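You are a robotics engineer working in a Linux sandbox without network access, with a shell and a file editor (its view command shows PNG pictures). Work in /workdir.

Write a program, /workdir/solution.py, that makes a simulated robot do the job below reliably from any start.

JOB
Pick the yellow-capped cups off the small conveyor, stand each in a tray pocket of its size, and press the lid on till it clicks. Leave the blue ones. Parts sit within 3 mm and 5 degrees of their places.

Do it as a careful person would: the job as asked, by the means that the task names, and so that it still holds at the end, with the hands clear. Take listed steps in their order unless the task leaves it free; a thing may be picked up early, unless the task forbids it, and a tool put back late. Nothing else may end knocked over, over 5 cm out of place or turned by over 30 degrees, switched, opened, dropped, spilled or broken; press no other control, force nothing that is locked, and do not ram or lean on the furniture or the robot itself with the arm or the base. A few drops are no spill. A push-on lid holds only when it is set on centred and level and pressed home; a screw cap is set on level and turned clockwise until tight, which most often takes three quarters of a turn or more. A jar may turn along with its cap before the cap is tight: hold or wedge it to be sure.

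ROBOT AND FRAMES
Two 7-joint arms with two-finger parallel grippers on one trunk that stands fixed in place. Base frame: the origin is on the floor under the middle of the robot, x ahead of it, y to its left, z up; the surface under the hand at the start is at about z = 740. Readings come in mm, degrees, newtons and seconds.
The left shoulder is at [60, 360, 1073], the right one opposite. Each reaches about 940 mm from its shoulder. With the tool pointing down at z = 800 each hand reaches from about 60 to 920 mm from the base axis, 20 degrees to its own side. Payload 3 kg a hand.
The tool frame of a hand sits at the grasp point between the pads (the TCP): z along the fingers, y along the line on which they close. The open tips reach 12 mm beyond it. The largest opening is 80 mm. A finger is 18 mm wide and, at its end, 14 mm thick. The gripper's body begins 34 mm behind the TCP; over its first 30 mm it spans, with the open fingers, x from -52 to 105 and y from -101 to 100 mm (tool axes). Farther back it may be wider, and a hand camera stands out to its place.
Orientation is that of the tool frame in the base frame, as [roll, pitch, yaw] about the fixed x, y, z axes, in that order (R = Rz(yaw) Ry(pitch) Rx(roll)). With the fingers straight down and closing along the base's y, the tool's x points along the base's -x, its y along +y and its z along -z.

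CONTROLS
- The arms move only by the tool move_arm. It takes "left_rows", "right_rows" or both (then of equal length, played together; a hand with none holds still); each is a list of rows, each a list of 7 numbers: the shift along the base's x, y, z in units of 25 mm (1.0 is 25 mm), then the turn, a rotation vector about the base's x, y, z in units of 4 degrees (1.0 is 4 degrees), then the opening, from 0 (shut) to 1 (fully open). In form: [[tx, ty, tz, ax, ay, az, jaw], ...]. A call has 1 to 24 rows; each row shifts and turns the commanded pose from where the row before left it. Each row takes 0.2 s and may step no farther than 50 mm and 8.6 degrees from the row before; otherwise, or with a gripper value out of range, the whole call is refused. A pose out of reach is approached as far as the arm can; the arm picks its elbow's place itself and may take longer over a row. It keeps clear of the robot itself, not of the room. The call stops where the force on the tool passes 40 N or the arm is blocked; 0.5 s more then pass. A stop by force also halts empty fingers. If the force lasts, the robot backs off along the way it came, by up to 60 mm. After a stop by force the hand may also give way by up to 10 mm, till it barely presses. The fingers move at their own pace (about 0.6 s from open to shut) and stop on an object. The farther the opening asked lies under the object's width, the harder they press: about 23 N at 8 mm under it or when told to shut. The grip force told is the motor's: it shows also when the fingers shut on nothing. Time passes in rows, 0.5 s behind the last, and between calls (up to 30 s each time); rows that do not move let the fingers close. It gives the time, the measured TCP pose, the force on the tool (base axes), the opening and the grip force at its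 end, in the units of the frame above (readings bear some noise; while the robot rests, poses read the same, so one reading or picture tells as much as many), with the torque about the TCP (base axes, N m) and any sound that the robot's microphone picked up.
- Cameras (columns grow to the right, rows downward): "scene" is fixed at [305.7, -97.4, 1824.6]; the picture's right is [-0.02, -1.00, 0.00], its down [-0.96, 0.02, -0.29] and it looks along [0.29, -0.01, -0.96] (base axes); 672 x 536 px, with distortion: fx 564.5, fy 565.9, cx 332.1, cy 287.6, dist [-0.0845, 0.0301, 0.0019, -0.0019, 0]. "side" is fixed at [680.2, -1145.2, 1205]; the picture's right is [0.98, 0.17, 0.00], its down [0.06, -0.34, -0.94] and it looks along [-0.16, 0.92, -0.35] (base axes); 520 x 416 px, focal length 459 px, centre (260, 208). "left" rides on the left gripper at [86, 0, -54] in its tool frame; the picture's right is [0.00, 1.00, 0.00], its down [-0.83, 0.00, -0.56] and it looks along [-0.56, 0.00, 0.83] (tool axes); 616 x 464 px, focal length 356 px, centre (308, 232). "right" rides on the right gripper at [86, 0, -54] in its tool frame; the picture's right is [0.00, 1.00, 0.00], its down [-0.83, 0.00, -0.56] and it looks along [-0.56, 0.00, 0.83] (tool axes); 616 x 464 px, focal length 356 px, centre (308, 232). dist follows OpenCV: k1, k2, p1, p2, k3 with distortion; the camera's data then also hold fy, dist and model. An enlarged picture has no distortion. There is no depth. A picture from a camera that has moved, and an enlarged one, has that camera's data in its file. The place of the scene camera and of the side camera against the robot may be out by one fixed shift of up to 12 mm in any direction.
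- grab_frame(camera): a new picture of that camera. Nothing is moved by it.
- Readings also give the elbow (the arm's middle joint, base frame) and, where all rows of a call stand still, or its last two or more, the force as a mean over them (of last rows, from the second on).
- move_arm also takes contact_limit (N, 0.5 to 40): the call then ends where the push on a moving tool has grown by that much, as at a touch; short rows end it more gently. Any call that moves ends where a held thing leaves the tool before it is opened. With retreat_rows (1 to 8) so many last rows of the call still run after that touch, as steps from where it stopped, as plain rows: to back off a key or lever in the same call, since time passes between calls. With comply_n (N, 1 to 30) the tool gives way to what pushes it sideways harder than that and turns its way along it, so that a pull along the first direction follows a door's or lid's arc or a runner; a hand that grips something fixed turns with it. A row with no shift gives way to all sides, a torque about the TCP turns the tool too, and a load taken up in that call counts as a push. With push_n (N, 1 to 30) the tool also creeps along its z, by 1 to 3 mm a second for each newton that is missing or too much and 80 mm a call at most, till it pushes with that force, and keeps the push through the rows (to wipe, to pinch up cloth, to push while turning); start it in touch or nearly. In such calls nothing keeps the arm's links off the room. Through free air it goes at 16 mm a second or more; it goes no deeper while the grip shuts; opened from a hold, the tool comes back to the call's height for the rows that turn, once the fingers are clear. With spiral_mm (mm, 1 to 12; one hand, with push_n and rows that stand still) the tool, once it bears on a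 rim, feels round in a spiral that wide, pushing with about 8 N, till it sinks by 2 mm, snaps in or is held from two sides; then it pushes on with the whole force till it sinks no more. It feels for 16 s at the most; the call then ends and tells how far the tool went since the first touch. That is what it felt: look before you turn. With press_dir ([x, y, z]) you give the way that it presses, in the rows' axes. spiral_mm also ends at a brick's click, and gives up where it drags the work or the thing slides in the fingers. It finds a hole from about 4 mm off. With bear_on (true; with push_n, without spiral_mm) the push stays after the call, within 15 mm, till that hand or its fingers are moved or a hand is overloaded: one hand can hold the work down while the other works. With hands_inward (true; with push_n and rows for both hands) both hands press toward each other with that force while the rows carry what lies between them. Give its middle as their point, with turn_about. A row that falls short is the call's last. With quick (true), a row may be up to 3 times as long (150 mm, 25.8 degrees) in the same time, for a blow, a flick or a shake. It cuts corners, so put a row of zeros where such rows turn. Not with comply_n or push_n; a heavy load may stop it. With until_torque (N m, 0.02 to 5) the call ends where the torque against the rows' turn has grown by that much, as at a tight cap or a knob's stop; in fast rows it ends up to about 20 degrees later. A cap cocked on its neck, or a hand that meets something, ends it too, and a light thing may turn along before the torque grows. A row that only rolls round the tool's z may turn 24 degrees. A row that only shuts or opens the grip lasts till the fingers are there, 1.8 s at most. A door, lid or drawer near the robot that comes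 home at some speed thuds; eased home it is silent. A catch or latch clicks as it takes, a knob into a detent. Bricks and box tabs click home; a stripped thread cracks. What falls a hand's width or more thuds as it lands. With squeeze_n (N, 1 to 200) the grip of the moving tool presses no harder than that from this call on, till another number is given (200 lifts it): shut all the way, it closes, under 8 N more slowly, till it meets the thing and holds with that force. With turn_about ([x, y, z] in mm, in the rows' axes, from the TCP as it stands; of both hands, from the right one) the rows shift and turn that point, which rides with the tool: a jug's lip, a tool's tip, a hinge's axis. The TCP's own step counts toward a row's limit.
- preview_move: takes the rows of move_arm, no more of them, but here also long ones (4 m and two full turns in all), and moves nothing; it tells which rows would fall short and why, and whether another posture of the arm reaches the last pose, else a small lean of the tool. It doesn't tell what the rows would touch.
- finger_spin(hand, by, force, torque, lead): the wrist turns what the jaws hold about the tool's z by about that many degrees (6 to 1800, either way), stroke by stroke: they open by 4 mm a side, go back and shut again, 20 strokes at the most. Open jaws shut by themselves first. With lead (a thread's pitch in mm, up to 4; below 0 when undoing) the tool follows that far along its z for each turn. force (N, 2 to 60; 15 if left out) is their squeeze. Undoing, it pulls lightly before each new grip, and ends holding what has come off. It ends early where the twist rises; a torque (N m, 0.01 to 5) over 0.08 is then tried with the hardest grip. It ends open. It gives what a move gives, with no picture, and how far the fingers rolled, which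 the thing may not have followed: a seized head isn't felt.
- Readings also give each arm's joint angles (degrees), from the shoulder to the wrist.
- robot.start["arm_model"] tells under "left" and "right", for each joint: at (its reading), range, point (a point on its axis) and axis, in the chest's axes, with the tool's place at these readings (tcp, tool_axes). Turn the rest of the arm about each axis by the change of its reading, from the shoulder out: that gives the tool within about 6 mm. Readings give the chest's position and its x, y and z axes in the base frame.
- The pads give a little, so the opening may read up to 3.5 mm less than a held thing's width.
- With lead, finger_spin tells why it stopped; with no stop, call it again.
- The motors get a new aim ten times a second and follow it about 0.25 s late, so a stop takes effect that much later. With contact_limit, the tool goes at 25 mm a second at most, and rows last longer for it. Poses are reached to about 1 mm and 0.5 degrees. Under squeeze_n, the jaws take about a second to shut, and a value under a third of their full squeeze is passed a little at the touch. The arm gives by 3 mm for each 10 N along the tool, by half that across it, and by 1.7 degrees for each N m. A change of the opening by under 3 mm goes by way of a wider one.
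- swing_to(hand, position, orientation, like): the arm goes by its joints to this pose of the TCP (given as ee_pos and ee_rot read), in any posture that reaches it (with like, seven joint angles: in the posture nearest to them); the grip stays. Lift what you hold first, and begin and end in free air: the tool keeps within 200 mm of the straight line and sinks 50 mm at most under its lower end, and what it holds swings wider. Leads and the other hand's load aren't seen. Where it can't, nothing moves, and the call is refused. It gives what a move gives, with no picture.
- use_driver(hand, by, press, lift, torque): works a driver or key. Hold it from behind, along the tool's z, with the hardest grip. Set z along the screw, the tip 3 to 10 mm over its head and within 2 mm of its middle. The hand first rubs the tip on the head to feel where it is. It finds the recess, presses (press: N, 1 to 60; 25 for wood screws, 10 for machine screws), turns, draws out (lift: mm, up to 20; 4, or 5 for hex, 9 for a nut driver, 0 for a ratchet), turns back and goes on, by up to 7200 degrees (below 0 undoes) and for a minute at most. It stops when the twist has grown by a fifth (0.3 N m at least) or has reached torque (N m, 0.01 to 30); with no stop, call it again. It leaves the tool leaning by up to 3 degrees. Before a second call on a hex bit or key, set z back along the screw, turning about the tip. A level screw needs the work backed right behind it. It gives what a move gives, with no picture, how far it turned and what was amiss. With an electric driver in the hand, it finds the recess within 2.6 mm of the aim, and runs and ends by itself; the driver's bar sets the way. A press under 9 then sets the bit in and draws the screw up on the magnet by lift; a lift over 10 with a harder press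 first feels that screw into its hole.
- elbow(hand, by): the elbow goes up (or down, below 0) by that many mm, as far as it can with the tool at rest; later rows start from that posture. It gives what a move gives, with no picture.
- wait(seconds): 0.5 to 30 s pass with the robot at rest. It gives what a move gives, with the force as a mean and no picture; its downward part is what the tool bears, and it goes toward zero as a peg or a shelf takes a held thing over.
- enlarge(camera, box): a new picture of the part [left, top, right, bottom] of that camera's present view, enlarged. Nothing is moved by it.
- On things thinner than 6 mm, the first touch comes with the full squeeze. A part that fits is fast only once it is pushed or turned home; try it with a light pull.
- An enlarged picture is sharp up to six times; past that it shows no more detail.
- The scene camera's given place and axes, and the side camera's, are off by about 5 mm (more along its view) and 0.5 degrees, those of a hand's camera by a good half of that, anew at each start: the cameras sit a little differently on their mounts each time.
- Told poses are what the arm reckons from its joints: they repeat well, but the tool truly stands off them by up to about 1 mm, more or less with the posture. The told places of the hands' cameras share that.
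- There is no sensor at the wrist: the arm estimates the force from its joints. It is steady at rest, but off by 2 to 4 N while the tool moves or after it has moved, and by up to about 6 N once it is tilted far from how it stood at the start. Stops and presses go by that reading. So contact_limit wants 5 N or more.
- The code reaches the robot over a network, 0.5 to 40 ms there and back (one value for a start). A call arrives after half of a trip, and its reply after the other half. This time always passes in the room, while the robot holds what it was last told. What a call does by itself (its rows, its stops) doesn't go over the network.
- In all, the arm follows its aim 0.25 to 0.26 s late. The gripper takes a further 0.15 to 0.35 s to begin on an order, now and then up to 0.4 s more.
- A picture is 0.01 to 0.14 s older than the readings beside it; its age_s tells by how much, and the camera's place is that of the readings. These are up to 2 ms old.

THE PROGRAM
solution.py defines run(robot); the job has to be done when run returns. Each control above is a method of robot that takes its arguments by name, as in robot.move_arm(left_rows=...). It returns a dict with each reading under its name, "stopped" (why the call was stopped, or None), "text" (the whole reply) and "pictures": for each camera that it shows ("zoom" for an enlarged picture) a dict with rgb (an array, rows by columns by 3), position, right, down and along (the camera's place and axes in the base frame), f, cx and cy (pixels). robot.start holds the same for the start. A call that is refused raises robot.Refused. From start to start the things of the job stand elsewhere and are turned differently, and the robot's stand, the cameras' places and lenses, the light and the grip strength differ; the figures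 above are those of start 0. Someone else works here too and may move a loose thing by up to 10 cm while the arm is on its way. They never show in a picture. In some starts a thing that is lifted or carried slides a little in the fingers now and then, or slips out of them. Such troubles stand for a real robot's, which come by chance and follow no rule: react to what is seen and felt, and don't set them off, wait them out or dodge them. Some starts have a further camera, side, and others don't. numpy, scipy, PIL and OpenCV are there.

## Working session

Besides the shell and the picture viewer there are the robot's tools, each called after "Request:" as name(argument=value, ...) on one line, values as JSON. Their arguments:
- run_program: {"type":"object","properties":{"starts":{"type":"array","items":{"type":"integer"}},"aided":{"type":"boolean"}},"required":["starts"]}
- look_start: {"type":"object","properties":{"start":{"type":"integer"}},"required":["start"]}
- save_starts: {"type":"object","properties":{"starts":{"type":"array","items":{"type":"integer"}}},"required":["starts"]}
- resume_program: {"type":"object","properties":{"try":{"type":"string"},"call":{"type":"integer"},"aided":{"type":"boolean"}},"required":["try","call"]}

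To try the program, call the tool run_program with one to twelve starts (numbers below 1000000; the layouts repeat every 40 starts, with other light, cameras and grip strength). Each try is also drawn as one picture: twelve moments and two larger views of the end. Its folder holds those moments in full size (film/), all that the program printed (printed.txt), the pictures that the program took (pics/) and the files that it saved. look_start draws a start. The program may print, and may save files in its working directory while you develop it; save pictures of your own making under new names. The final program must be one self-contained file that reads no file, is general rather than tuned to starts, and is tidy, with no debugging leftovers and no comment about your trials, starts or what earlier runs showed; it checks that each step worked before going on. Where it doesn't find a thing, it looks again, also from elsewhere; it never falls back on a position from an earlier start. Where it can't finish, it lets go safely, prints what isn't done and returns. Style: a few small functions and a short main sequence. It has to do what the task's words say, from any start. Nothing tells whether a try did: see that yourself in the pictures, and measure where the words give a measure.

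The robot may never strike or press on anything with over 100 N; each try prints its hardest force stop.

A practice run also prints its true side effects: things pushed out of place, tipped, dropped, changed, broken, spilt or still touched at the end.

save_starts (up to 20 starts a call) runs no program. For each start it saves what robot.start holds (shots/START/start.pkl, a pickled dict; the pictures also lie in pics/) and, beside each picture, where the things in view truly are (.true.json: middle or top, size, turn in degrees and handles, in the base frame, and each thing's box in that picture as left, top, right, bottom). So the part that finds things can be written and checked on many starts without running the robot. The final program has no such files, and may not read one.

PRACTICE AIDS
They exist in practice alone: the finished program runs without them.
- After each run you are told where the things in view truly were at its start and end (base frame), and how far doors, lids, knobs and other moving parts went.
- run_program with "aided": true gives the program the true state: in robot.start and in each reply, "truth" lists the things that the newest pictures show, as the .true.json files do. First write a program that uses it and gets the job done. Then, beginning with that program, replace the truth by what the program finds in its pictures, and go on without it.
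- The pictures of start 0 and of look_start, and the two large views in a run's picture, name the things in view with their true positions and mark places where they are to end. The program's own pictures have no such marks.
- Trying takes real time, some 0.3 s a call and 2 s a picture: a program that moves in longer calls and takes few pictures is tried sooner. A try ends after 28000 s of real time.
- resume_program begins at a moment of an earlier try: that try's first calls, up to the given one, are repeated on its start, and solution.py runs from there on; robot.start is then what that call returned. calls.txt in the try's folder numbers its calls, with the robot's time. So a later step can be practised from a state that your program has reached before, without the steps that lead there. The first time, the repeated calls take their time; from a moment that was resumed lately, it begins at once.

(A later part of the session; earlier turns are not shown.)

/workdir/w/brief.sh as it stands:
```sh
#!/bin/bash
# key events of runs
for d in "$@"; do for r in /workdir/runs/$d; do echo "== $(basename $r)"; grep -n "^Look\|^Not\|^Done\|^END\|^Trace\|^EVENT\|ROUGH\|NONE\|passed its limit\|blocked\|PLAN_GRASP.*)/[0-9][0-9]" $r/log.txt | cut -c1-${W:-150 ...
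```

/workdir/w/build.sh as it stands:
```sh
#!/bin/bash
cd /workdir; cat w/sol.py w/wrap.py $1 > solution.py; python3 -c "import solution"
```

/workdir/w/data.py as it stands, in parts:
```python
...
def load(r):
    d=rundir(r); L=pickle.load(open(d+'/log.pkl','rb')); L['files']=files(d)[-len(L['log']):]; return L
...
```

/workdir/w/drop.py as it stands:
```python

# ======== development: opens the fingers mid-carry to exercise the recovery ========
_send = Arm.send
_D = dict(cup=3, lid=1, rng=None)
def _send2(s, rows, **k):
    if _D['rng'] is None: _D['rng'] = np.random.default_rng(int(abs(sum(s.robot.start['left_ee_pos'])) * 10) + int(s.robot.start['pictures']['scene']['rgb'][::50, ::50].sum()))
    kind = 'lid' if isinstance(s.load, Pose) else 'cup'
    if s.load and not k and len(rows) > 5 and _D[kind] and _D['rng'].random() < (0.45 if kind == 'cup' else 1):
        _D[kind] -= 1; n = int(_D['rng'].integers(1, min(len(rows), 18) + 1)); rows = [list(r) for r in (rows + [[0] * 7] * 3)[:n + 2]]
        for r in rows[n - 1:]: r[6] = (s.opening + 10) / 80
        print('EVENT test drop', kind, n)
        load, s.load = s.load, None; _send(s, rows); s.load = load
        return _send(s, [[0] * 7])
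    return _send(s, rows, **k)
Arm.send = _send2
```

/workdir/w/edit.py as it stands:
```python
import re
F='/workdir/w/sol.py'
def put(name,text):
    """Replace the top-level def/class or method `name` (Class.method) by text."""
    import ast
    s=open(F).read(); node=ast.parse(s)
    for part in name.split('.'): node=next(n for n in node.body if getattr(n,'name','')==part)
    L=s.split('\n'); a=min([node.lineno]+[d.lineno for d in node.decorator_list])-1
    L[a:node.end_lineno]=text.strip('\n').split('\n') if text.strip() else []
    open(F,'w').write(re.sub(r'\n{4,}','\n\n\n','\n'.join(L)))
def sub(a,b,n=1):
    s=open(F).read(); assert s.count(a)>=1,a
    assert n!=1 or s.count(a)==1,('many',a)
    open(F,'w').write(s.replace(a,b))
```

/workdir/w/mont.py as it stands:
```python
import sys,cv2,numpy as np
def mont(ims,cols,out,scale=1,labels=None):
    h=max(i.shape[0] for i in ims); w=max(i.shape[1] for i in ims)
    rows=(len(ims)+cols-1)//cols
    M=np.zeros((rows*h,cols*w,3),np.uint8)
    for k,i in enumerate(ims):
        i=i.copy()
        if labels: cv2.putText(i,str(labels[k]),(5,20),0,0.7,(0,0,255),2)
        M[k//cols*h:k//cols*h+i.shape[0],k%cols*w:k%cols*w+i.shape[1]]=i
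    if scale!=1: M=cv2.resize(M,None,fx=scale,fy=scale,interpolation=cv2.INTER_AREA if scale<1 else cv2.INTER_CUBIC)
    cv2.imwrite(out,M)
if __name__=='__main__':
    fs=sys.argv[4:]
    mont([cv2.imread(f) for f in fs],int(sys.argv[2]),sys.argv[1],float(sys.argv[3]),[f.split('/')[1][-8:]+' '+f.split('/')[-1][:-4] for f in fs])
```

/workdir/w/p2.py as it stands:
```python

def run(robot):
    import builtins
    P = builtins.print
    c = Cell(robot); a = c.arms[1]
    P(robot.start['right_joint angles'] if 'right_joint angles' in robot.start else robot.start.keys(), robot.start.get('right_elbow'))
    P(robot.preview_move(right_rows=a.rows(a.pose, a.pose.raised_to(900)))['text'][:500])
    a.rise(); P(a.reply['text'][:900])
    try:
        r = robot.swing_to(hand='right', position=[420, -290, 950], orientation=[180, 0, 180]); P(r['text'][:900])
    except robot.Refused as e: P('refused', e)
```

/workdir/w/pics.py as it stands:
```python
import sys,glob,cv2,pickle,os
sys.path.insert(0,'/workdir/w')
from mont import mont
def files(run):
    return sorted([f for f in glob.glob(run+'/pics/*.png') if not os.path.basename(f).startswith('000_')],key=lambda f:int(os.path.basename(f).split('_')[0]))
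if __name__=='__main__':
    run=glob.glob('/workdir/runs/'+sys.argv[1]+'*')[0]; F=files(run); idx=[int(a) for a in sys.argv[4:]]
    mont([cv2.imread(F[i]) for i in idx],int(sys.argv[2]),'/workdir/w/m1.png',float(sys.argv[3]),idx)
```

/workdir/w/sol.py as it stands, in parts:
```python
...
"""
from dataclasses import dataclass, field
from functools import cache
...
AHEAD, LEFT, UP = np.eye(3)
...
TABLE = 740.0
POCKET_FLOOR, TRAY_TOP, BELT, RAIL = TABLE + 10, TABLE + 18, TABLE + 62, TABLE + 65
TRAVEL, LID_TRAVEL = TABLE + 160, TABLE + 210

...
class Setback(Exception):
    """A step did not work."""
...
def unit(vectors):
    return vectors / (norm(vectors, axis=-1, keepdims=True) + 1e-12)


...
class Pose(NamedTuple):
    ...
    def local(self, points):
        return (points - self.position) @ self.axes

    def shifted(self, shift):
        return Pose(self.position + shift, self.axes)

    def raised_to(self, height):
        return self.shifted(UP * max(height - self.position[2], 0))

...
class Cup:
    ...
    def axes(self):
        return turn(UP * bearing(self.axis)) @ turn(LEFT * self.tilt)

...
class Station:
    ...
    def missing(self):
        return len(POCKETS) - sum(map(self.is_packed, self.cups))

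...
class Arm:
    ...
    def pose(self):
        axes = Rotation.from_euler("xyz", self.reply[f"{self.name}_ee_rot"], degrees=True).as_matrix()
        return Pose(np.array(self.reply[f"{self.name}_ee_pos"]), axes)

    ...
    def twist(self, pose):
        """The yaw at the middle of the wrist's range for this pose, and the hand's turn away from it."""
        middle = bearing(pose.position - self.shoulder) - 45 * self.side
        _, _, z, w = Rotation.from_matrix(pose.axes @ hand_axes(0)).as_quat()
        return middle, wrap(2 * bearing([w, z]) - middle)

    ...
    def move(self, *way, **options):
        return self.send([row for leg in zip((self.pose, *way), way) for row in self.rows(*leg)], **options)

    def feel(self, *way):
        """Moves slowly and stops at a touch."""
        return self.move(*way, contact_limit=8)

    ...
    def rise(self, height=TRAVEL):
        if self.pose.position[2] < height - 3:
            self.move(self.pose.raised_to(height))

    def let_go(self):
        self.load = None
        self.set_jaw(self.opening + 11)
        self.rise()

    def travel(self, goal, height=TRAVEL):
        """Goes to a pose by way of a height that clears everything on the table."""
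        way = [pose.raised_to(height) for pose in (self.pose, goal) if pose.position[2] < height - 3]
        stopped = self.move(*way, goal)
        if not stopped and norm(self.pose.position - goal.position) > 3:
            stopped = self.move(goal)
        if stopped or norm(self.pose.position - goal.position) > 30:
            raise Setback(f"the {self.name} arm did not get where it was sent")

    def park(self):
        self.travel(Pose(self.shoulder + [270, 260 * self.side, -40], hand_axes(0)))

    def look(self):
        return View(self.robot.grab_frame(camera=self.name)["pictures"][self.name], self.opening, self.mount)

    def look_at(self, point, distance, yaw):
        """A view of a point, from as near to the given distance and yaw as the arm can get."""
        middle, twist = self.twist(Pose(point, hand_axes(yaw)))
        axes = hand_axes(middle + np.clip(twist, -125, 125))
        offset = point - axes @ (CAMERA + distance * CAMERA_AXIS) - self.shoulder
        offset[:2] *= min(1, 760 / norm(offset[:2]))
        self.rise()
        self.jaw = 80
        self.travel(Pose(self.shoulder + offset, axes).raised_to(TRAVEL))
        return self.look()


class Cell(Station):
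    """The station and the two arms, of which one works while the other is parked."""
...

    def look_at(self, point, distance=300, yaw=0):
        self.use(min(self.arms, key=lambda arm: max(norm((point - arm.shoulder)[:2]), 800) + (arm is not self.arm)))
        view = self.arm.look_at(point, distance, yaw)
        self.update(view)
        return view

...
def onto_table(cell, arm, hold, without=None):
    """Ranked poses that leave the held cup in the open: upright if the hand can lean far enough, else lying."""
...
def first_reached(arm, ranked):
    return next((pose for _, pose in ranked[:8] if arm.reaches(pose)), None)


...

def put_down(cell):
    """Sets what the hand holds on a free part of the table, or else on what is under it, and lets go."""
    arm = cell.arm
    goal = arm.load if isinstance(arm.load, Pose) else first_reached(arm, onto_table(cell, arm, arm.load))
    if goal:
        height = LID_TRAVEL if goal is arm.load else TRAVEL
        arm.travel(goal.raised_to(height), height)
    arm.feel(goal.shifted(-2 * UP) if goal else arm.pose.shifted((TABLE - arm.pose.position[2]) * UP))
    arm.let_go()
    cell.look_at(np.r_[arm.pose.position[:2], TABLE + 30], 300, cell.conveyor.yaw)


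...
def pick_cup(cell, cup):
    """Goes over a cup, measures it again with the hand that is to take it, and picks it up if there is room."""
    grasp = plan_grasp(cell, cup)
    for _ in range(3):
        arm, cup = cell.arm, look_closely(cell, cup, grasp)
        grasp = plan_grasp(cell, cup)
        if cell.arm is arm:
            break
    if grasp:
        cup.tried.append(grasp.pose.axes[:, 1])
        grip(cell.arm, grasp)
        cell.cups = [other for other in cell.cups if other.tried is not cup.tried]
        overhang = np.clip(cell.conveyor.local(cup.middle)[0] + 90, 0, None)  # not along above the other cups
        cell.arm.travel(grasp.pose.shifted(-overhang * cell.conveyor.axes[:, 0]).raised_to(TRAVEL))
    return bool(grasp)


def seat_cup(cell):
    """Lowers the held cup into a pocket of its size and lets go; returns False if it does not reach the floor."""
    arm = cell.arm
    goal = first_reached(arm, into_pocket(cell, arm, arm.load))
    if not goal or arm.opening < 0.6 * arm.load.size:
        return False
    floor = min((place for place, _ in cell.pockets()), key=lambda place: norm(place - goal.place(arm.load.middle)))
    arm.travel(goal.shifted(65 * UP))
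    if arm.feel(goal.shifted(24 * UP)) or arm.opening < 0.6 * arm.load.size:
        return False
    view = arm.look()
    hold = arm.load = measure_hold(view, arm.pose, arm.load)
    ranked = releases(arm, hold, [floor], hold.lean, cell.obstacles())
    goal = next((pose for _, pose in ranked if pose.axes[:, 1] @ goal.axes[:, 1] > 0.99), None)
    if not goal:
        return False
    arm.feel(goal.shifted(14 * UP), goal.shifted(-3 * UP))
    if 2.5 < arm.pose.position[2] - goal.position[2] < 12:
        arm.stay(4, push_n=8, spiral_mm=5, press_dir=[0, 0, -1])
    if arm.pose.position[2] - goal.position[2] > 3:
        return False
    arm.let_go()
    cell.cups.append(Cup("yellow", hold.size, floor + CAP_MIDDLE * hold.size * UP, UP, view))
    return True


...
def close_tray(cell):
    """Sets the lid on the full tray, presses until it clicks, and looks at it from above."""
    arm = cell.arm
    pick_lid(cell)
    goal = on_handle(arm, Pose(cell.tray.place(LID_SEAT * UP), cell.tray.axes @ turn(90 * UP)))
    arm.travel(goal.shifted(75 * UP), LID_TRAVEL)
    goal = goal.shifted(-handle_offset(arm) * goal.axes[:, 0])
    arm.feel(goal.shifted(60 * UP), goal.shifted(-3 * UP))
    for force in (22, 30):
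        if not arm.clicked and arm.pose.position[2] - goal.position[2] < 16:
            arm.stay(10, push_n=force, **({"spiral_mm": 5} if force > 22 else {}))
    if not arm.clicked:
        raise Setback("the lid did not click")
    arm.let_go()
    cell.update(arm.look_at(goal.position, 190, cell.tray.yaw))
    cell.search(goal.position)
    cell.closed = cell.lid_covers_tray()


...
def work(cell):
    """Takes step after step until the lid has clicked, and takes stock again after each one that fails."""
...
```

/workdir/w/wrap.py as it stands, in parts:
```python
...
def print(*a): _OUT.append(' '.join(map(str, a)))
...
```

Request:
resume_program(try="017_start22", call=408, aided=true)

```text
start 22: the program ran to its end; ended at 598 s after 2 calls; force stops 0; side effects: kit cup1 on the floor; kit cup6 on the floor; kit cup8 on the floor; picture: runs/019_start22/film.png
truly, at the start (base frame, mm): large yellow-capped cup middle [744.0, 165.0, 828.0], turned -26.0 degrees; large yellow-capped cup middle [729.0, -290.0, 828.0], turned -53.0 degrees; medium yellow-capped cup middle [738.0, 90.0, 823.0], turned -25.0 degrees; medium yellow-capped cup middle [736.0, -25.0, 823.0], turned 2.0 degrees; medium yellow-capped cup middle [759.0, -225.0, 823.0], turned 58.0 degrees; medium yellow-capped cup middle [749.0, -486.0, 823.0], turned 64.0 degrees; small yellow-capped cup middle [757.0, -104.0, 819.0], turned 107.0 degrees; small yellow-capped cup middle [712.0, -544.0, 819.0], turned 25.0 degrees; clear lid middle [497.0, 101.0, 783.0], turned 177.0 degrees; medium blue-capped cup middle [749.0, 30.0, 823.0], turned -90.0 degrees; black pocket tray middle [565.0, -170.0, 749.0], turned -90.0 degrees; small blue-capped cup middle [747.0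, -165.0, 819.0], turned -70.0 degrees; large blue-capped cup middle [757.0, -360.0, 828.0], turned -50.0 degrees
truly, at the end (base frame, mm): large yellow-capped cup middle [262.0, 30.0, 18.0], turned 159.0 degrees; large yellow-capped cup middle [298.0, -151.0, 776.0], turned 62.0 degrees; medium yellow-capped cup middle [535.0, -235.0, 755.0], turned 160.0 degrees; medium yellow-capped cup middle [464.0, -93.0, 755.0], turned 121.0 degrees; medium yellow-capped cup middle [372.0, -230.0, 775.0], turned -149.0 degrees; medium yellow-capped cup middle [0.0, -266.0, 21.0], turned 22.0 degrees; small yellow-capped cup middle [419.0, -295.0, 771.0], turned 129.0 degrees; small yellow-capped cup middle [-1600.0, -1666.0, 12.0], turned -115.0 degrees; clear lid middle [497.0, 101.0, 783.0], turned 177.0 degrees; black pocket tray middle [392.0, -207.0, 752.0], turned -57.0 degrees; large blue-capped cup middle [757.0, -360.0, 828.0], turned -50.0 degrees; small blue-capped cup middle [747.0, -165.0, 819.0], turned -70.0 degrees
[-24.8, -64.6, 50.5, 171.8, 61.8, 41.7, -26.0] [-152.0, -192.1, 1255.8]
every row is in reach
time: 596.4
left_ee_pos: [329.8, 618.5, 1033.7]
left_ee_rot: [179.9, 0.2, -179.6]
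left_wrist_force: [2.6, -1.1, -0.2]
left_wrist_torque: [0.06, 0.34, 0.04]
left_opening: 79.9
left_grasp_force: 0.1
left_joint angles: [-90.4, -39.4, 44.5, 151.4, 30.3, 62.3, -67.9]
left_elbow: [119.0, 205.0, 1355.0]
right_ee_pos: [401.1, -290.1, 1037.1]
right_ee_rot: [179.7, 30.4, 179.7]
right_wrist_force: [1.0, 0.7, -1.0]
right_wrist_torque: [0.01, 0.04, 0.02]
right_opening: 32.0
right_grasp_force: 0.0
right_joint angles: [-24.8, -64.6, 50.5, 171.8, 61.8, 41.7, -26.0]
right_elbow: [-152.0, -192.1, 1255.8]
right joints allow a turn about the tool's z of: [150.0, -190.0]
chest position: [0.4, -0.1, 1072.8]
chest axes: [[1.0, 0.0, -0.0002], [0.0, 1.0, 0.0002], [0.0002, -0.0002, 1.0]]
time: 597.8
left_ee_pos: [329.7, 618.7, 1033.6]
left_ee_rot: [179.9, 0.2, -179.6]
left_wrist_force: [2.3, -1.0, -1.0]
left_wrist_torque: [0.11, 0.28, 0.02]
left_opening: 79.9
left_grasp_force: 0.0
left_joint angles: [-90.4, -39.4, 44.5, 151.4, 30.3, 62.3, -67.8]
left_elbow: [119.0, 205.0, 1355.0]
right_ee_pos: [419.8, -290.0, 949.8]
right_ee_rot: [-179.8, -0.2, 180.0]
right_wrist_force: [1.7, 0.4, 0.4]
right_wrist_torque: [0.13, 0.06, 0.07]
right_opening: 32.0
right_grasp_force: 0.0
right_joint angles: [-48.1, -39.7, 63.6, 156.9, 45.2, 53.4, -22.0]
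right_elbow: [-1.2, -182.0, 1340.1]
chest position: [0.3, 0.1, 1072.8]
chest axes: [[1.0, 0.0, -0.0001], [0.0, 1.0, 0.0], [0.0001, 0.0, 1.0]]
```

```bash
cd /workdir/w; python3 - <<'EOF'
from edit import *
put('Arm.strain','''
    def stretch(self, pose):
        """The distance from the shoulder to the wrist."""
        x, y, z = pose.local(self.shoulder)
        return np.hypot(np.hypot(x, y) - 88, z + 207)

    def strain(self, pose):
        """A cost that grows toward the limits of the arm and is infinite beyond them."""
        least, most = sorted(map(self.stretch, (pose, pose.raised_to(TRAVEL))))
        if least < 220 or most > 705 or pose.axes[2, 2] > -0.55 or (twist := abs(self.twist(pose)[1])) > 135:
            return np.inf
        return 0.5 * max(most - 680, 250 - least, 0) + 0.2 * max(twist - 100, 0)
''')
put('Arm.travel','''
    def travel(self, goal, height=TRAVEL):
        """Goes to a pose by way of a height that clears everything on the table."""
        way = [pose.raised_to(height) for pose in (self.pose, goal) if pose.position[2] < height - 3]
        if self.move(*way, goal):
            raise Setback(f"the {self.name} arm was stopped on its way")
        if norm(self.pose.position - goal.position) > 10:
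            self.unfold()
            raise Setback(f"the {self.name} arm fell short")

    def unfold(self):
        """Takes the arm away from the limits of its joints."""
        self.rise(TRAVEL + 50)
        self.reply = self.robot.swing_to(hand=self.name, position=(self.shoulder + 420 * AHEAD).tolist(),
                                         orientation=[180, 0, 180], like=[0, -20, 0, 140, 0, 60, 0])
''')
sub("offset[:2] *= min(1, 760 / norm(offset[:2]))","offset[:2] = unit(offset[:2]) * np.clip(norm(offset[:2]), 320, 760)")
sub("from dataclasses import","from contextlib import suppress\nfrom dataclasses import")
put('run','''
def run(robot):
    cell = Cell(robot)
    try:
        work(cell)
        print("Done: the cups are packed and the lid has clicked.")
    except (Setback, robot.Refused) as reason:
        print(f"Not done: {reason}. The lid is not pressed on. Pockets still empty: {cell.missing()}.")
    with suppress(Setback, robot.Refused):
        if cell.arm.load:
            put_down(cell)
    with suppress(Setback, robot.Refused):
        cell.arm.park()
''')
EOF
python3 - <<'EOF'
import sys; sys.path.insert(0,'/workdir/w')
from data import *
for d in sorted(glob.glob('/workdir/runs/01[3-7]*')):
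    try: M=pickle.load(open(d+'/log.pkl','rb'))['moves']
    except Exception: continue
    s=[(m[0],m[1][0],m[5].round(),(m[6]-m[5]).round()) for m in M if not m[3] and norm(m[6]-m[5])>4]
    print(d[-12:],len(s),s[:5])
EOF
sed -n 64,84p ../runs/015_start21/log.txt | cut -c1-200; sed -n 68,84p ../runs/016_start21/log.txt | cut -c1-200; ./build.sh w/drop.py
```

```text
/013_start10 1 [(262, 'r', array([ 565., -170.,  900.]), array([-1.,  0., -8.]))]
/013_start11 4 [(124, 'l', array([ 588., -190.,  900.]), array([ 2.,  4., -4.])), (168, 'r', array([ 586., -249.,  900.]), array([-1.,  3., -3.])), (189, 'r', array([ 647., -191.,  900.]), array([-1.,  2., -4.])), (243, 'r', array([ 615., -218.,  900.]), array([ -1.,   1., -10.]))]
/013_start12 1 [(252, 'r', array([ 566., -219.,  900.]), array([ -1.,  -0., -10.]))]
/013_start13 3 [(124, 'l', array([ 587., -196.,  900.]), array([-6., -2., -6.])), (167, 'r', array([ 587., -254.,  900.]), array([-1.,  1., -4.])), (241, 'r', array([ 616., -220.,  900.]), array([ 0.,  0., -9.]))]
/013_start19 3 [(162, 'l', array([ 537., -199.,  900.]), array([-0.,  6., -4.])), (183, 'l', array([ 539., -142.,  900.]), array([-1.,  0., -4.])), (294, 'r', array([ 566., -170.,  900.]), array([-1.,  1., -8.]))]
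s/013_start9 1 [(237, 'r', array([ 565., -168.,  900.]), array([ 0.,  1., -8.]))]
/014_start14 2 [(69, 'l', array([601.,  16., 776.]), array([0., 0., 4.])), (207, 'l', array([563., -73., 900.]), array([ -1.,  -0., -13.]))]
/014_start15 1 [(238, 'r', array([ 566., -171.,  900.]), array([ 1.,  1., -8.]))]
/014_start16 2 [(91, 'l', array([ 587., -192.,  900.]), array([ 0.,  2., -5.])), (173, 'r', array([ 586., -309.,  900.]), array([-0., -1., -5.]))]
/014_start17 1 [(203, 'r', array([ 566., -169.,  900.]), array([ 1.,  0., -9.]))]
/014_start18 2 [(154, 'r', array([ 645., -192.,  900.]), array([-1., -1., -4.])), (209, 'r', array([ 615., -221.,  900.]), array([ -1.,  -0., -12.]))]
/014_start20 2 [(91, 'l', array([ 537., -243.,  900.]), array([ 0.,  2., -4.])), (210, 'r', array([ 566., -268.,  900.]), array([ 1., -1., -9.]))]
/015_start21 1 [(216, 'r', array([ 596., -153.,  900.]), array([-7.,  5., -4.]))]
/015_start22 0 []
/015_start23 1 [(534, 'r', array([ 545., -693.,  965.]), array([3., 3., 0.]))]
/015_start24 2 [(211, 'r', array([ 451., -241.,  767.]), array([ 1., -0., 43.])), (359, 'l', array([ 616., -120.,  900.]), array([  1.,   0., -10.]))]
/016_start21 1 [(184, 'l', array([ 566., -122.,  900.]), array([ -1.,  -2., -11.]))]
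/017_start22 66 [(124, 'r', array([ 403., -289.,  900.]), array([  0.,   0., -56.])), (125, 'r', array([ 403., -289.,  900.]), array([ -1.,   0., -37.])), (126, 'r', array([ 321., -289.,  965.]), array([  82.,   -0., -101.])), (127, 'r', array([ 321., -289.,  965.]), array([  82.,   -0., -101.])), (129, 'r', array([ 403., -289.,  900.]), array([  0.,   0., -36.]))]
PLAN_GRASP y44(722,-210,827) right yaw 0 lean 0 [true large ye d=[ 0.6 -1.   0.8] tilt 0 yaw -61.0] (1.1s)
  #53 t83 r 6  [721.2, -209.3, 900.1] [180.0, 0.1, -179.7] F [-0.1, 0.8, 1.9] op 79.9  
  #54 PIC 17 look_closely
   seen y36(761,-174,822) y44(721,-210,826) b28(747,-116,817) | loose 8 missing 8 lid [488.1 241.4 740. ] 77.2
PLAN_GRASP y44(721,-210,826) right yaw 0 lean 0 [true large ye d=[ 0.2 -1.3  0.3] tilt 0 yaw -61.0] (0.8s)
  #57 t86 r 1  [721.0, -211.0, 899.6] [-180.0, 0.3, -179.8] F [0.4, 0.2, -0.1] op 45.9  
  #58 t89 r 3 {'contact_limit': 8} [722.1, -210.1, 828.8] [-180.0, -0.1, 179.9] F [-0.2, 0.0, -1.7] op 45.9  
  #59 t91 r 1  [722.1, -210.2, 828.8] [-180.0, -0.1, 179.9] F [0.0, 0.1, -2.1] op 33.7  
  #60 t92 r 1  [720.1, -210.8, 858.7] [-180.0, -0.1, 179.9] F [0.5, 0.4, -0.9] op 33.7  
EVENT slide small blue-capped cup [-116.2  -34.3   80.5] tilt 0 t 93.7
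  #62 t94 r 10  [632.0, -80.4, 900.3] [179.9, 0.0, 179.9] F [-2.0, 0.8, -0.7] op 0.0 stopped in row 8 (right hand): the held thing left the tool; the commanded pose is now the 
Looking again: what the hand held has slipped out.
  #63 t96 r 5  [633.8, -82.5, 900.1] [179.9, 0.1, 179.6] F [-0.7, 0.4, -1.6] op 14.9  
  #64 t97 r 3  [550.2, -79.9, 964.6] [179.8, 0.0, -179.9] F [-1.0, 1.0, -0.2] op 79.9  
  #65 PIC 18 recover
   seen b28(746,-116,818) | loose 7 missing 8 lid [488.1 241.4 740. ] 77.2
  #66 t98 r 2  [520.9, -122.0, 912.5] [-179.8, -0.1, -179.9] F [-0.2, -0.8, 0.1] op 79.9  
  #67 PIC 19 inspect_tray
FIT_TRAY [ 565.7 -121.4  740. ] 0.18  (0.0s)
   seen b28(745,-116,818)/6 | loose 7 missing 8 lid [488.1 241.4 740. ] 77.2
  #68 t99 r 2  [549.5, -80.7, 964.2] [-179.9, 0.2, -179.9] F [0.4, 0.4, -0.8] op 79.9  
PLAN_GRASP y36(401,-248,756)/97 az -89 right yaw 91 lean -65 at [-1.7 -0.   2.1] op 40 [true medium y d=[-0.9 -1.7  0.3] tilt 97 yaw 31.0] (1.4s)
  #57 t608 r 16  [400.7, -250.5, 899.5] [179.8, 31.7, -89.0] F [0.4, -0.4, -1.5] op 39.9  
  #58 t614 r 4 {'contact_limit': 8} [401.0, -250.6, 756.7] [179.8, 31.3, -89.0] F [0.4, -0.1, -1.2] op 39.9  
  #59 t615 r 1  [400.9, -250.6, 756.7] [179.8, 31.3, -89.0] F [-0.3, -0.5, -1.4] op 27.1  
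  #60 t616 r 1  [400.8, -250.5, 785.8] [-179.7, 31.7, -88.9] F [1.3, -0.7, -1.9] op 27.1  
  #61 t617 r 4  [400.9, -250.7, 900.2] [179.9, 31.7, -88.8] F [1.9, -0.3, -2.4] op 27.1  
  #63 t620 r 11  [406.9, -242.7, 901.1] [-179.5, -55.2, -90.4] F [0.6, 3.0, -0.8] op 27.1  
EVENT slide medium yellow-capped cup [-81.    1.3  77.6] tilt 97 t 621.9
  #64 t622 r 4 {'contact_limit': 8} [405.8, -243.2, 871.9] [-179.6, -55.2, -90.4] F [-0.8, 2.4, -1.5] op 0.0 stopped in row 1 (right hand): the held thing left the tool; the commanded pose is now the 
Looking again: what the hand held has slipped out.
  #65 t624 r 5  [405.8, -243.3, 871.9] [-179.6, -55.2, -90.4] F [-1.0, 2.5, -1.0] op 14.9  
  #66 t624 r 1  [405.9, -243.6, 900.7] [-179.6, -55.1, -90.3] F [0.6, 1.4, -1.4] op 14.9  
  #67 t629 r 19  [324.7, -243.3, 965.2] [179.8, -0.1, 179.9] F [1.0, 0.2, -1.8] op 79.9  
  #68 PIC 18 recover
   seen y36(405,-262,756)/94 | loose 2 missing 2 lid [487.4 241.1 740. ] 77.2
  #69 t631 r 6  [521.2, -122.4, 910.2] [-179.9, -0.3, -179.6] F [-0.8, 0.7, 0.5] op 79.9  
  #70 PIC 19 inspect_tray
```

```bash
cd /workdir/w; python3 - <<'EOF'
from edit import *
put('Arm.travel','''
    def travel(self, goal, height=TRAVEL, via=()):
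        """Goes to a pose by way of a height that clears everything on the table."""
        way = [pose.raised_to(height) for pose in (self.pose, *via, goal) if pose.position[2] < height - 3]
        if self.move(*way, goal) or norm(self.pose.position - goal.position) > 3 and self.move(goal):
            raise Setback(f"the {self.name} arm was stopped on its way")
        if norm(self.pose.position - goal.position) > 15:
            self.unfold()
            raise Setback(f"the {self.name} arm fell short")
''')
sub("""        overhang = np.clip(cell.conveyor.local(cup.middle)[0] + 90, 0, None)  # not along above the other cups
        cell.arm.travel(grasp.pose.shifted(-overhang * cell.conveyor.axes[:, 0]).raised_to(TRAVEL))
""","")
sub('''    def look_at(self, point, distance=300, yaw=0):''','''    def carry(self, goal, height=TRAVEL):
        """Leaves the conveyor by the shortest way first, so that nothing can fall on the cups along it."""
        inside = max(self.conveyor.local(self.arm.pose.position)[0] + 80, 0)
        self.arm.travel(goal, height, via=[self.arm.pose.shifted(-inside * self.conveyor.axes[:, 0])])

    def look_at(self, point, distance=300, yaw=0):''')
sub("        arm.travel(goal.raised_to(height), height)","        cell.carry(goal.raised_to(height), height)")
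sub("    arm.travel(goal.shifted(65 * UP))","    cell.carry(goal.shifted(65 * UP))")
sub("    arm.travel(goal.shifted(75 * UP), LID_TRAVEL)","    cell.carry(goal.shifted(75 * UP), LID_TRAVEL)")
sub("TRAVEL, LID_TRAVEL = TABLE + 160, TABLE + 210","TRAVEL, LID_TRAVEL = TABLE + 160, TABLE + 205")
put('put_down','''
def put_down(cell):
    """Sets what the hand holds on a free part of the table, or else on what is under it, and lets go."""
    arm = cell.arm
    goal = arm.load if isinstance(arm.load, Pose) else first_reached(arm, onto_table(cell, arm, arm.load))
    if goal:
        cell.carry(goal.shifted(65 * UP), LID_TRAVEL if goal is arm.load else TRAVEL)
    arm.feel(goal.shifted(-2 * UP) if goal else arm.pose.shifted((TABLE - arm.pose.position[2]) * UP))
    arm.let_go()
    cell.look_at(np.r_[arm.pose.position[:2], TABLE + 30], 300, cell.conveyor.yaw)
''')
s=open('drop.py').read()
s=s.replace("return _send(s, [[0] * 7])","s.load = None; raise Setback('what the hand held has slipped out')")
open('drop.py','w').write(s)
EOF
./build.sh w/drop.py
```

```text
(no output)
```

Request:
run_program(starts=[25,26,27,28,29], aided=true)

```text
start 25: the program ran to its end; ended at 488 s after 317 calls; force stops 0; side effects: none; picture: runs/020_start25/film.png
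truly, at the start (base frame, mm): large yellow-capped cup middle [767.0, 204.0, 828.0], turned -111.0 degrees; large yellow-capped cup middle [729.0, -190.0, 828.0], turned -53.0 degrees; medium yellow-capped cup middle [701.0, 244.0, 826.0], turned -153.0 degrees; medium yellow-capped cup middle [736.0, 35.0, 823.0], turned 27.0 degrees; medium yellow-capped cup middle [751.0, -125.0, 823.0], turned 61.0 degrees; medium yellow-capped cup middle [749.0, -354.0, 823.0], turned -93.0 degrees; small yellow-capped cup middle [701.0, -38.0, 821.0], turned -94.0 degrees; small yellow-capped cup middle [728.0, -449.0, 819.0], turned -132.0 degrees; clear lid middle [453.0, 294.0, 783.0], turned -60.0 degrees; small blue-capped cup middle [747.0, -65.0, 819.0], turned -70.0 degrees; black pocket tray middle [565.0, -70.0, 749.0], turned -90.0 degrees; large blue-capped cup middle [757.0, -260.0, 828.0], turned -50.0 degrees; medium blue-capped cup middle [749.0, 130.0, 823.0], turned -90.0 degrees; cup kit leaflet middle [938.0, -83.0, 873.0], turned -87.0 degrees
truly, at the end (base frame, mm): large yellow-capped cup middle [541.0, 16.0, 776.0], turned -111.0 degrees; large yellow-capped cup middle [599.0, 17.0, 776.0], turned -40.0 degrees; medium yellow-capped cup middle [539.0, -45.0, 771.0], turned -61.0 degrees; medium yellow-capped cup middle [600.0, -103.0, 771.0], turned 33.0 degrees; medium yellow-capped cup middle [539.0, -103.0, 771.0], turned 64.0 degrees; medium yellow-capped cup middle [600.0, -45.0, 771.0], turned -93.0 degrees; small yellow-capped cup middle [540.0, -160.0, 767.0], turned -51.0 degrees; small yellow-capped cup middle [599.0, -159.0, 767.0], turned -133.0 degrees; clear lid middle [566.0, -71.0, 789.0], turned -90.0 degrees; scrap tray middle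 [570.0, -760.0, 757.0], turned -90.0 degrees
Done: the cups are packed and the lid has clicked.
END t 488.4 calls 317 pics 68

start 26: the program ran to its end; ended at 551 s after 342 calls; force stops 0; side effects: none; picture: runs/020_start26/film.png
truly, at the start (base frame, mm): large yellow-capped cup middle [710.0, 174.0, 830.0], turned -122.0 degrees; large yellow-capped cup middle [725.0, -523.0, 828.0], turned -177.0 degrees; medium yellow-capped cup middle [729.0, 99.0, 823.0], turned -47.0 degrees; medium yellow-capped cup middle [752.0, -112.0, 823.0], turned -5.0 degrees; medium yellow-capped cup middle [760.0, -244.0, 823.0], turned -46.0 degrees; medium yellow-capped cup middle [732.0, -447.0, 823.0], turned 91.0 degrees; small yellow-capped cup middle [750.0, -27.0, 819.0], turned -32.0 degrees; small yellow-capped cup middle [784.0, -523.0, 820.0], turned 126.0 degrees; clear lid middle [388.0, 195.0, 783.0], turned -119.0 degrees; large blue-capped cup middle [757.0, -360.0, 828.0], turned -50.0 degrees; small blue-capped cup middle [747.0, -165.0, 819.0], turned -70.0 degrees; black pocket tray middle [565.0, -170.0, 749.0], turned -90.0 degrees; medium blue-capped cup middle [749.0, 30.0, 823.0], turned -90.0 degrees; cup kit leaflet middle [934.0, -129.0, 873.0], turned -96.0 degrees
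truly, at the end (base frame, mm): large yellow-capped cup middle [539.0, -82.0, 776.0], turned -83.0 degrees; large yellow-capped cup middle [597.0, -81.0, 776.0], turned 171.0 degrees; medium yellow-capped cup middle [539.0, -200.0, 771.0], turned -52.0 degrees; medium yellow-capped cup middle [600.0, -200.0, 771.0], turned -5.0 degrees; medium yellow-capped cup middle [598.0, -142.0, 771.0], turned -95.0 degrees; medium yellow-capped cup middle [539.0, -143.0, 771.0], turned 127.0 degrees; small yellow-capped cup middle [539.0, -258.0, 767.0], turned 5.0 degrees; small yellow-capped cup middle [599.0, -257.0, 767.0], turned 96.0 degrees; clear lid middle [565.0, -169.0, 789.0], turned -89.0 degrees; scrap tray middle [570.0, -860.0, 757.0], turned -90.0 degrees
Done: the cups are packed and the lid has clicked.
END t 550.6 calls 342 pics 67

start 27: the program ran to its end; ended at 521 s after 335 calls; force stops 0; side effects: none; picture: runs/020_start27/film.png
truly, at the start (base frame, mm): large yellow-capped cup middle [805.0, 169.0, 828.0], turned -88.0 degrees; large yellow-capped cup middle [778.0, -260.0, 828.0], turned -48.0 degrees; medium yellow-capped cup middle [799.0, 95.0, 823.0], turned -18.0 degrees; medium yellow-capped cup middle [793.0, -40.0, 823.0], turned 141.0 degrees; medium yellow-capped cup middle [824.0, -452.0, 823.0], turned -80.0 degrees; medium yellow-capped cup middle [870.0, -537.0, 826.0], turned 163.0 degrees; small yellow-capped cup middle [786.0, -104.0, 819.0], turned 102.0 degrees; small yellow-capped cup middle [807.0, -511.0, 819.0], turned -60.0 degrees; clear lid middle [546.0, 189.0, 783.0], turned 149.0 degrees; medium blue-capped cup middle [799.0, 30.0, 823.0], turned -90.0 degrees
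truly, at the end (base frame, mm): large yellow-capped cup middle [591.0, -80.0, 776.0], turned -102.0 degrees; large yellow-capped cup middle [651.0, -81.0, 776.0], turned -54.0 degrees; medium yellow-capped cup middle [591.0, -200.0, 771.0], turned -18.0 degrees; medium yellow-capped cup middle [650.0, -201.0, 771.0], turned -156.0 degrees; medium yellow-capped cup middle [591.0, -142.0, 771.0], turned -15.0 degrees; medium yellow-capped cup middle [651.0, -143.0, 771.0], turned -134.0 degrees; small yellow-capped cup middle [591.0, -258.0, 767.0], turned 101.0 degrees; small yellow-capped cup middle [651.0, -256.0, 767.0], turned -59.0 degrees; clear lid middle [616.0, -169.0, 789.0], turned 90.0 degrees
Done: the cups are packed and the lid has clicked.
END t 520.7 calls 335 pics 64

start 28: the program ran to its end; ended at 480 s after 304 calls; force stops 0; side effects: none; picture: runs/020_start28/film.png
truly, at the start (base frame, mm): large yellow-capped cup middle [761.0, 132.0, 828.0], turned -152.0 degrees; large yellow-capped cup middle [773.0, -344.0, 828.0], turned -86.0 degrees; medium yellow-capped cup middle [741.0, 59.0, 823.0], turned -36.0 degrees; medium yellow-capped cup middle [751.0, -121.0, 823.0], turned 47.0 degrees; medium yellow-capped cup middle [766.0, -280.0, 823.0], turned 60.0 degrees; medium yellow-capped cup middle [718.0, -485.0, 823.0], turned -4.0 degrees; small yellow-capped cup middle [703.0, -295.0, 821.0], turned 57.0 degrees; small yellow-capped cup middle [732.0, -539.0, 819.0], turned 116.0 degrees; clear lid middle [540.0, 126.0, 783.0], turned 130.0 degrees; black pocket tray middle [565.0, -220.0, 749.0], turned -90.0 degrees; small blue-capped cup middle [747.0, -215.0, 819.0], turned -70.0 degrees; large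 blue-capped cup middle [757.0, -410.0, 828.0], turned -50.0 degrees; medium blue-capped cup middle [749.0, -20.0, 823.0], turned -90.0 degrees
truly, at the end (base frame, mm): large yellow-capped cup middle [600.0, -133.0, 776.0], turned 177.0 degrees; large yellow-capped cup middle [542.0, -132.0, 776.0], turned -80.0 degrees; medium yellow-capped cup middle [540.0, -194.0, 771.0], turned -111.0 degrees; medium yellow-capped cup middle [540.0, -252.0, 771.0], turned 46.0 degrees; medium yellow-capped cup middle [601.0, -194.0, 771.0], turned 29.0 degrees; medium yellow-capped cup middle [601.0, -252.0, 771.0], turned -11.0 degrees; small yellow-capped cup middle [601.0, -308.0, 767.0], turned 28.0 degrees; small yellow-capped cup middle [541.0, -308.0, 767.0], turned 86.0 degrees; clear lid middle [567.0, -220.0, 789.0], turned 90.0 degrees
Done: the cups are packed and the lid has clicked.
END t 479.6 calls 304 pics 61

start 29: the program ran to its end; ended at 403 s after 281 calls; force stops 0; side effects: none; picture: runs/020_start29/film.png
truly, at the start (base frame, mm): large yellow-capped cup middle [814.0, 166.0, 828.0], turned -93.0 degrees; large yellow-capped cup middle [787.0, -230.0, 828.0], turned -149.0 degrees; medium yellow-capped cup middle [776.0, 90.0, 823.0], turned -12.0 degrees; medium yellow-capped cup middle [834.0, 86.0, 825.0], turned -97.0 degrees; medium yellow-capped cup middle [834.0, -298.0, 825.0], turned 175.0 degrees; medium yellow-capped cup middle [791.0, -471.0, 823.0], turned -96.0 degrees; small yellow-capped cup middle [756.0, -107.0, 820.0], turned 99.0 degrees; small yellow-capped cup middle [789.0, -534.0, 819.0], turned 170.0 degrees; clear lid middle [491.0, 227.0, 783.0], turned 42.0 degrees; medium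 blue-capped cup middle [799.0, 30.0, 823.0], turned -90.0 degrees; scrap tray middle [620.0, -860.0, 757.0], turned -90.0 degrees
truly, at the end (base frame, mm): large yellow-capped cup middle [591.0, -82.0, 776.0], turned -129.0 degrees; large yellow-capped cup middle [651.0, -82.0, 776.0], turned -149.0 degrees; medium yellow-capped cup middle [590.0, -145.0, 771.0], turned -97.0 degrees; medium yellow-capped cup middle [591.0, -203.0, 771.0], turned -141.0 degrees; medium yellow-capped cup middle [650.0, -202.0, 771.0], turned 180.0 degrees; medium yellow-capped cup middle [651.0, -145.0, 771.0], turned -136.0 degrees; small yellow-capped cup middle [591.0, -259.0, 767.0], turned 95.0 degrees; small yellow-capped cup middle [651.0, -259.0, 767.0], turned 170.0 degrees; clear lid middle [616.0, -171.0, 789.0], turned 90.0 degrees
Done: the cups are packed and the lid has clicked.
END t 403.5 calls 281 pics 58
```

```bash
cd /workdir; W=125 w/brief.sh '020*' | grep -v "PLAN_GRASP.*right yaw\|PLAN_GRASP.*left yaw" | awk -F: '{k=$2 $3; if (k==p && k!="") c++; else {if(c) print "   x" c+1; c=0; print}; p=k}' | head -120
```

```text
== 020_start25
56:Looking again: a cup is not as it was seen before.
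99:EVENT test drop cup 11
101:Looking again: what the hand held has slipped out.
102:EVENT moved large yellow-capped cup [532.0, 5.0, 785.0] [527.0, -3.0, 784.0] tilt 0 t 136.0
142:EVENT test drop cup 15
144:Looking again: what the hand held has slipped out.
163:EVENT test drop cup 5
165:Looking again: what the hand held has slipped out.
166:EVENT moved medium yellow-capped cup [644.0, -404.0, 762.0] [650.0, -403.0, 761.0] tilt 0 t 208.8
196:Looking again: the grip did not hold.
345:EVENT test drop lid 4
347:Looking again: what the hand held has slipped out.
373:Done: the cups are packed and the lid has clicked.
375:END t 488.4 calls 317 pics 68
== 020_start26
52:EVENT slide black pocket tray [  0.3  -0.  150.8] tilt 0 t 76.8
54:Looking again: what the hand held has slipped out.
63:PLAN_GRASP y44(645,-406,759)/98 az 132 right ROUGH yaw 0 lean 117 at [0.  4.7 0. ] op 62 [true large ye d=[ 1.   1.1 -0.4]
94:EVENT moved large yellow-capped cup [405.0, -290.0, 771.0] [405.0, -294.0, 766.0] tilt 0 t 139.8
113:EVENT test drop cup 14
115:Looking again: what the hand held has slipped out.
140:EVENT test drop cup 2
141:EVENT moved large yellow-capped cup [534.0, -82.0, 783.0] [652.0, -56.0, 763.0] tilt 92 t 212.1
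143:Looking again: what the hand held has slipped out.
152:PLAN_GRASP y44(651,-54,762)/91 az 90 right ROUGH yaw 0 lean 97 at [ 0.1 -2.3  0.2] op 59 [true large ye d=[-1.5  0.8 -0.4
156:PLAN_GRASP y44(651,-55,764)/83 az 94 right ROUGH yaw 0 lean 97 at [-2.5 -1.1  3.9] op 62 [true large ye d=[-2.   0.2  2.2
161:EVENT test drop cup 11
163:Looking again: what the hand held has slipped out.
351:EVENT test drop lid 13
353:Looking again: what the hand held has slipped out.
367:EVENT moved clear lid [390.0, 199.0, 789.0] [389.0, 198.0, 783.0] tilt 0 t 513.5
394:Done: the cups are packed and the lid has clicked.
396:END t 550.6 calls 342 pics 67
== 020_start27
52:EVENT test drop cup 5
54:Looking again: what the hand held has slipped out.
144:EVENT test drop cup 11
146:Looking again: what the hand held has slipped out.
185:EVENT test drop cup 4
187:Looking again: what the hand held has slipped out.
227:EVENT moved medium yellow-capped cup [456.0, -168.0, 773.0] [442.0, -174.0, 761.0] tilt 0 t 324.1
350:EVENT test drop lid 1
352:Looking again: what the hand held has slipped out.
378:Done: the cups are packed and the lid has clicked.
380:END t 520.7 calls 335 pics 64
== 020_start28
123:EVENT test drop cup 5
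125:Looking again: what the hand held has slipped out.
164:EVENT test drop cup 6
166:Looking again: what the hand held has slipped out.
224:EVENT test drop cup 6
226:Looking again: what the hand held has slipped out.
302:EVENT test drop lid 8
304:Looking again: what the hand held has slipped out.
347:Done: the cups are packed and the lid has clicked.
349:END t 479.6 calls 304 pics 61
== 020_start29
52:EVENT test drop cup 6
54:Looking again: what the hand held has slipped out.
72:EVENT test drop cup 2
73:EVENT moved large yellow-capped cup [656.0, -160.0, 815.0] [656.0, -159.0, 784.0] tilt 0 t 96.5
75:Looking again: what the hand held has slipped out.
93:EVENT test drop cup 1
94:EVENT moved large yellow-capped cup [656.0, -160.0, 815.0] [656.0, -160.0, 784.0] tilt 0 t 115.5
96:Looking again: what the hand held has slipped out.
240:Looking again: a cup is not as it was seen before.
298:EVENT test drop lid 6
300:Looking again: what the hand held has slipped out.
326:Done: the cups are packed and the lid has clicked.
328:END t 403.5 calls 281 pics 58
```

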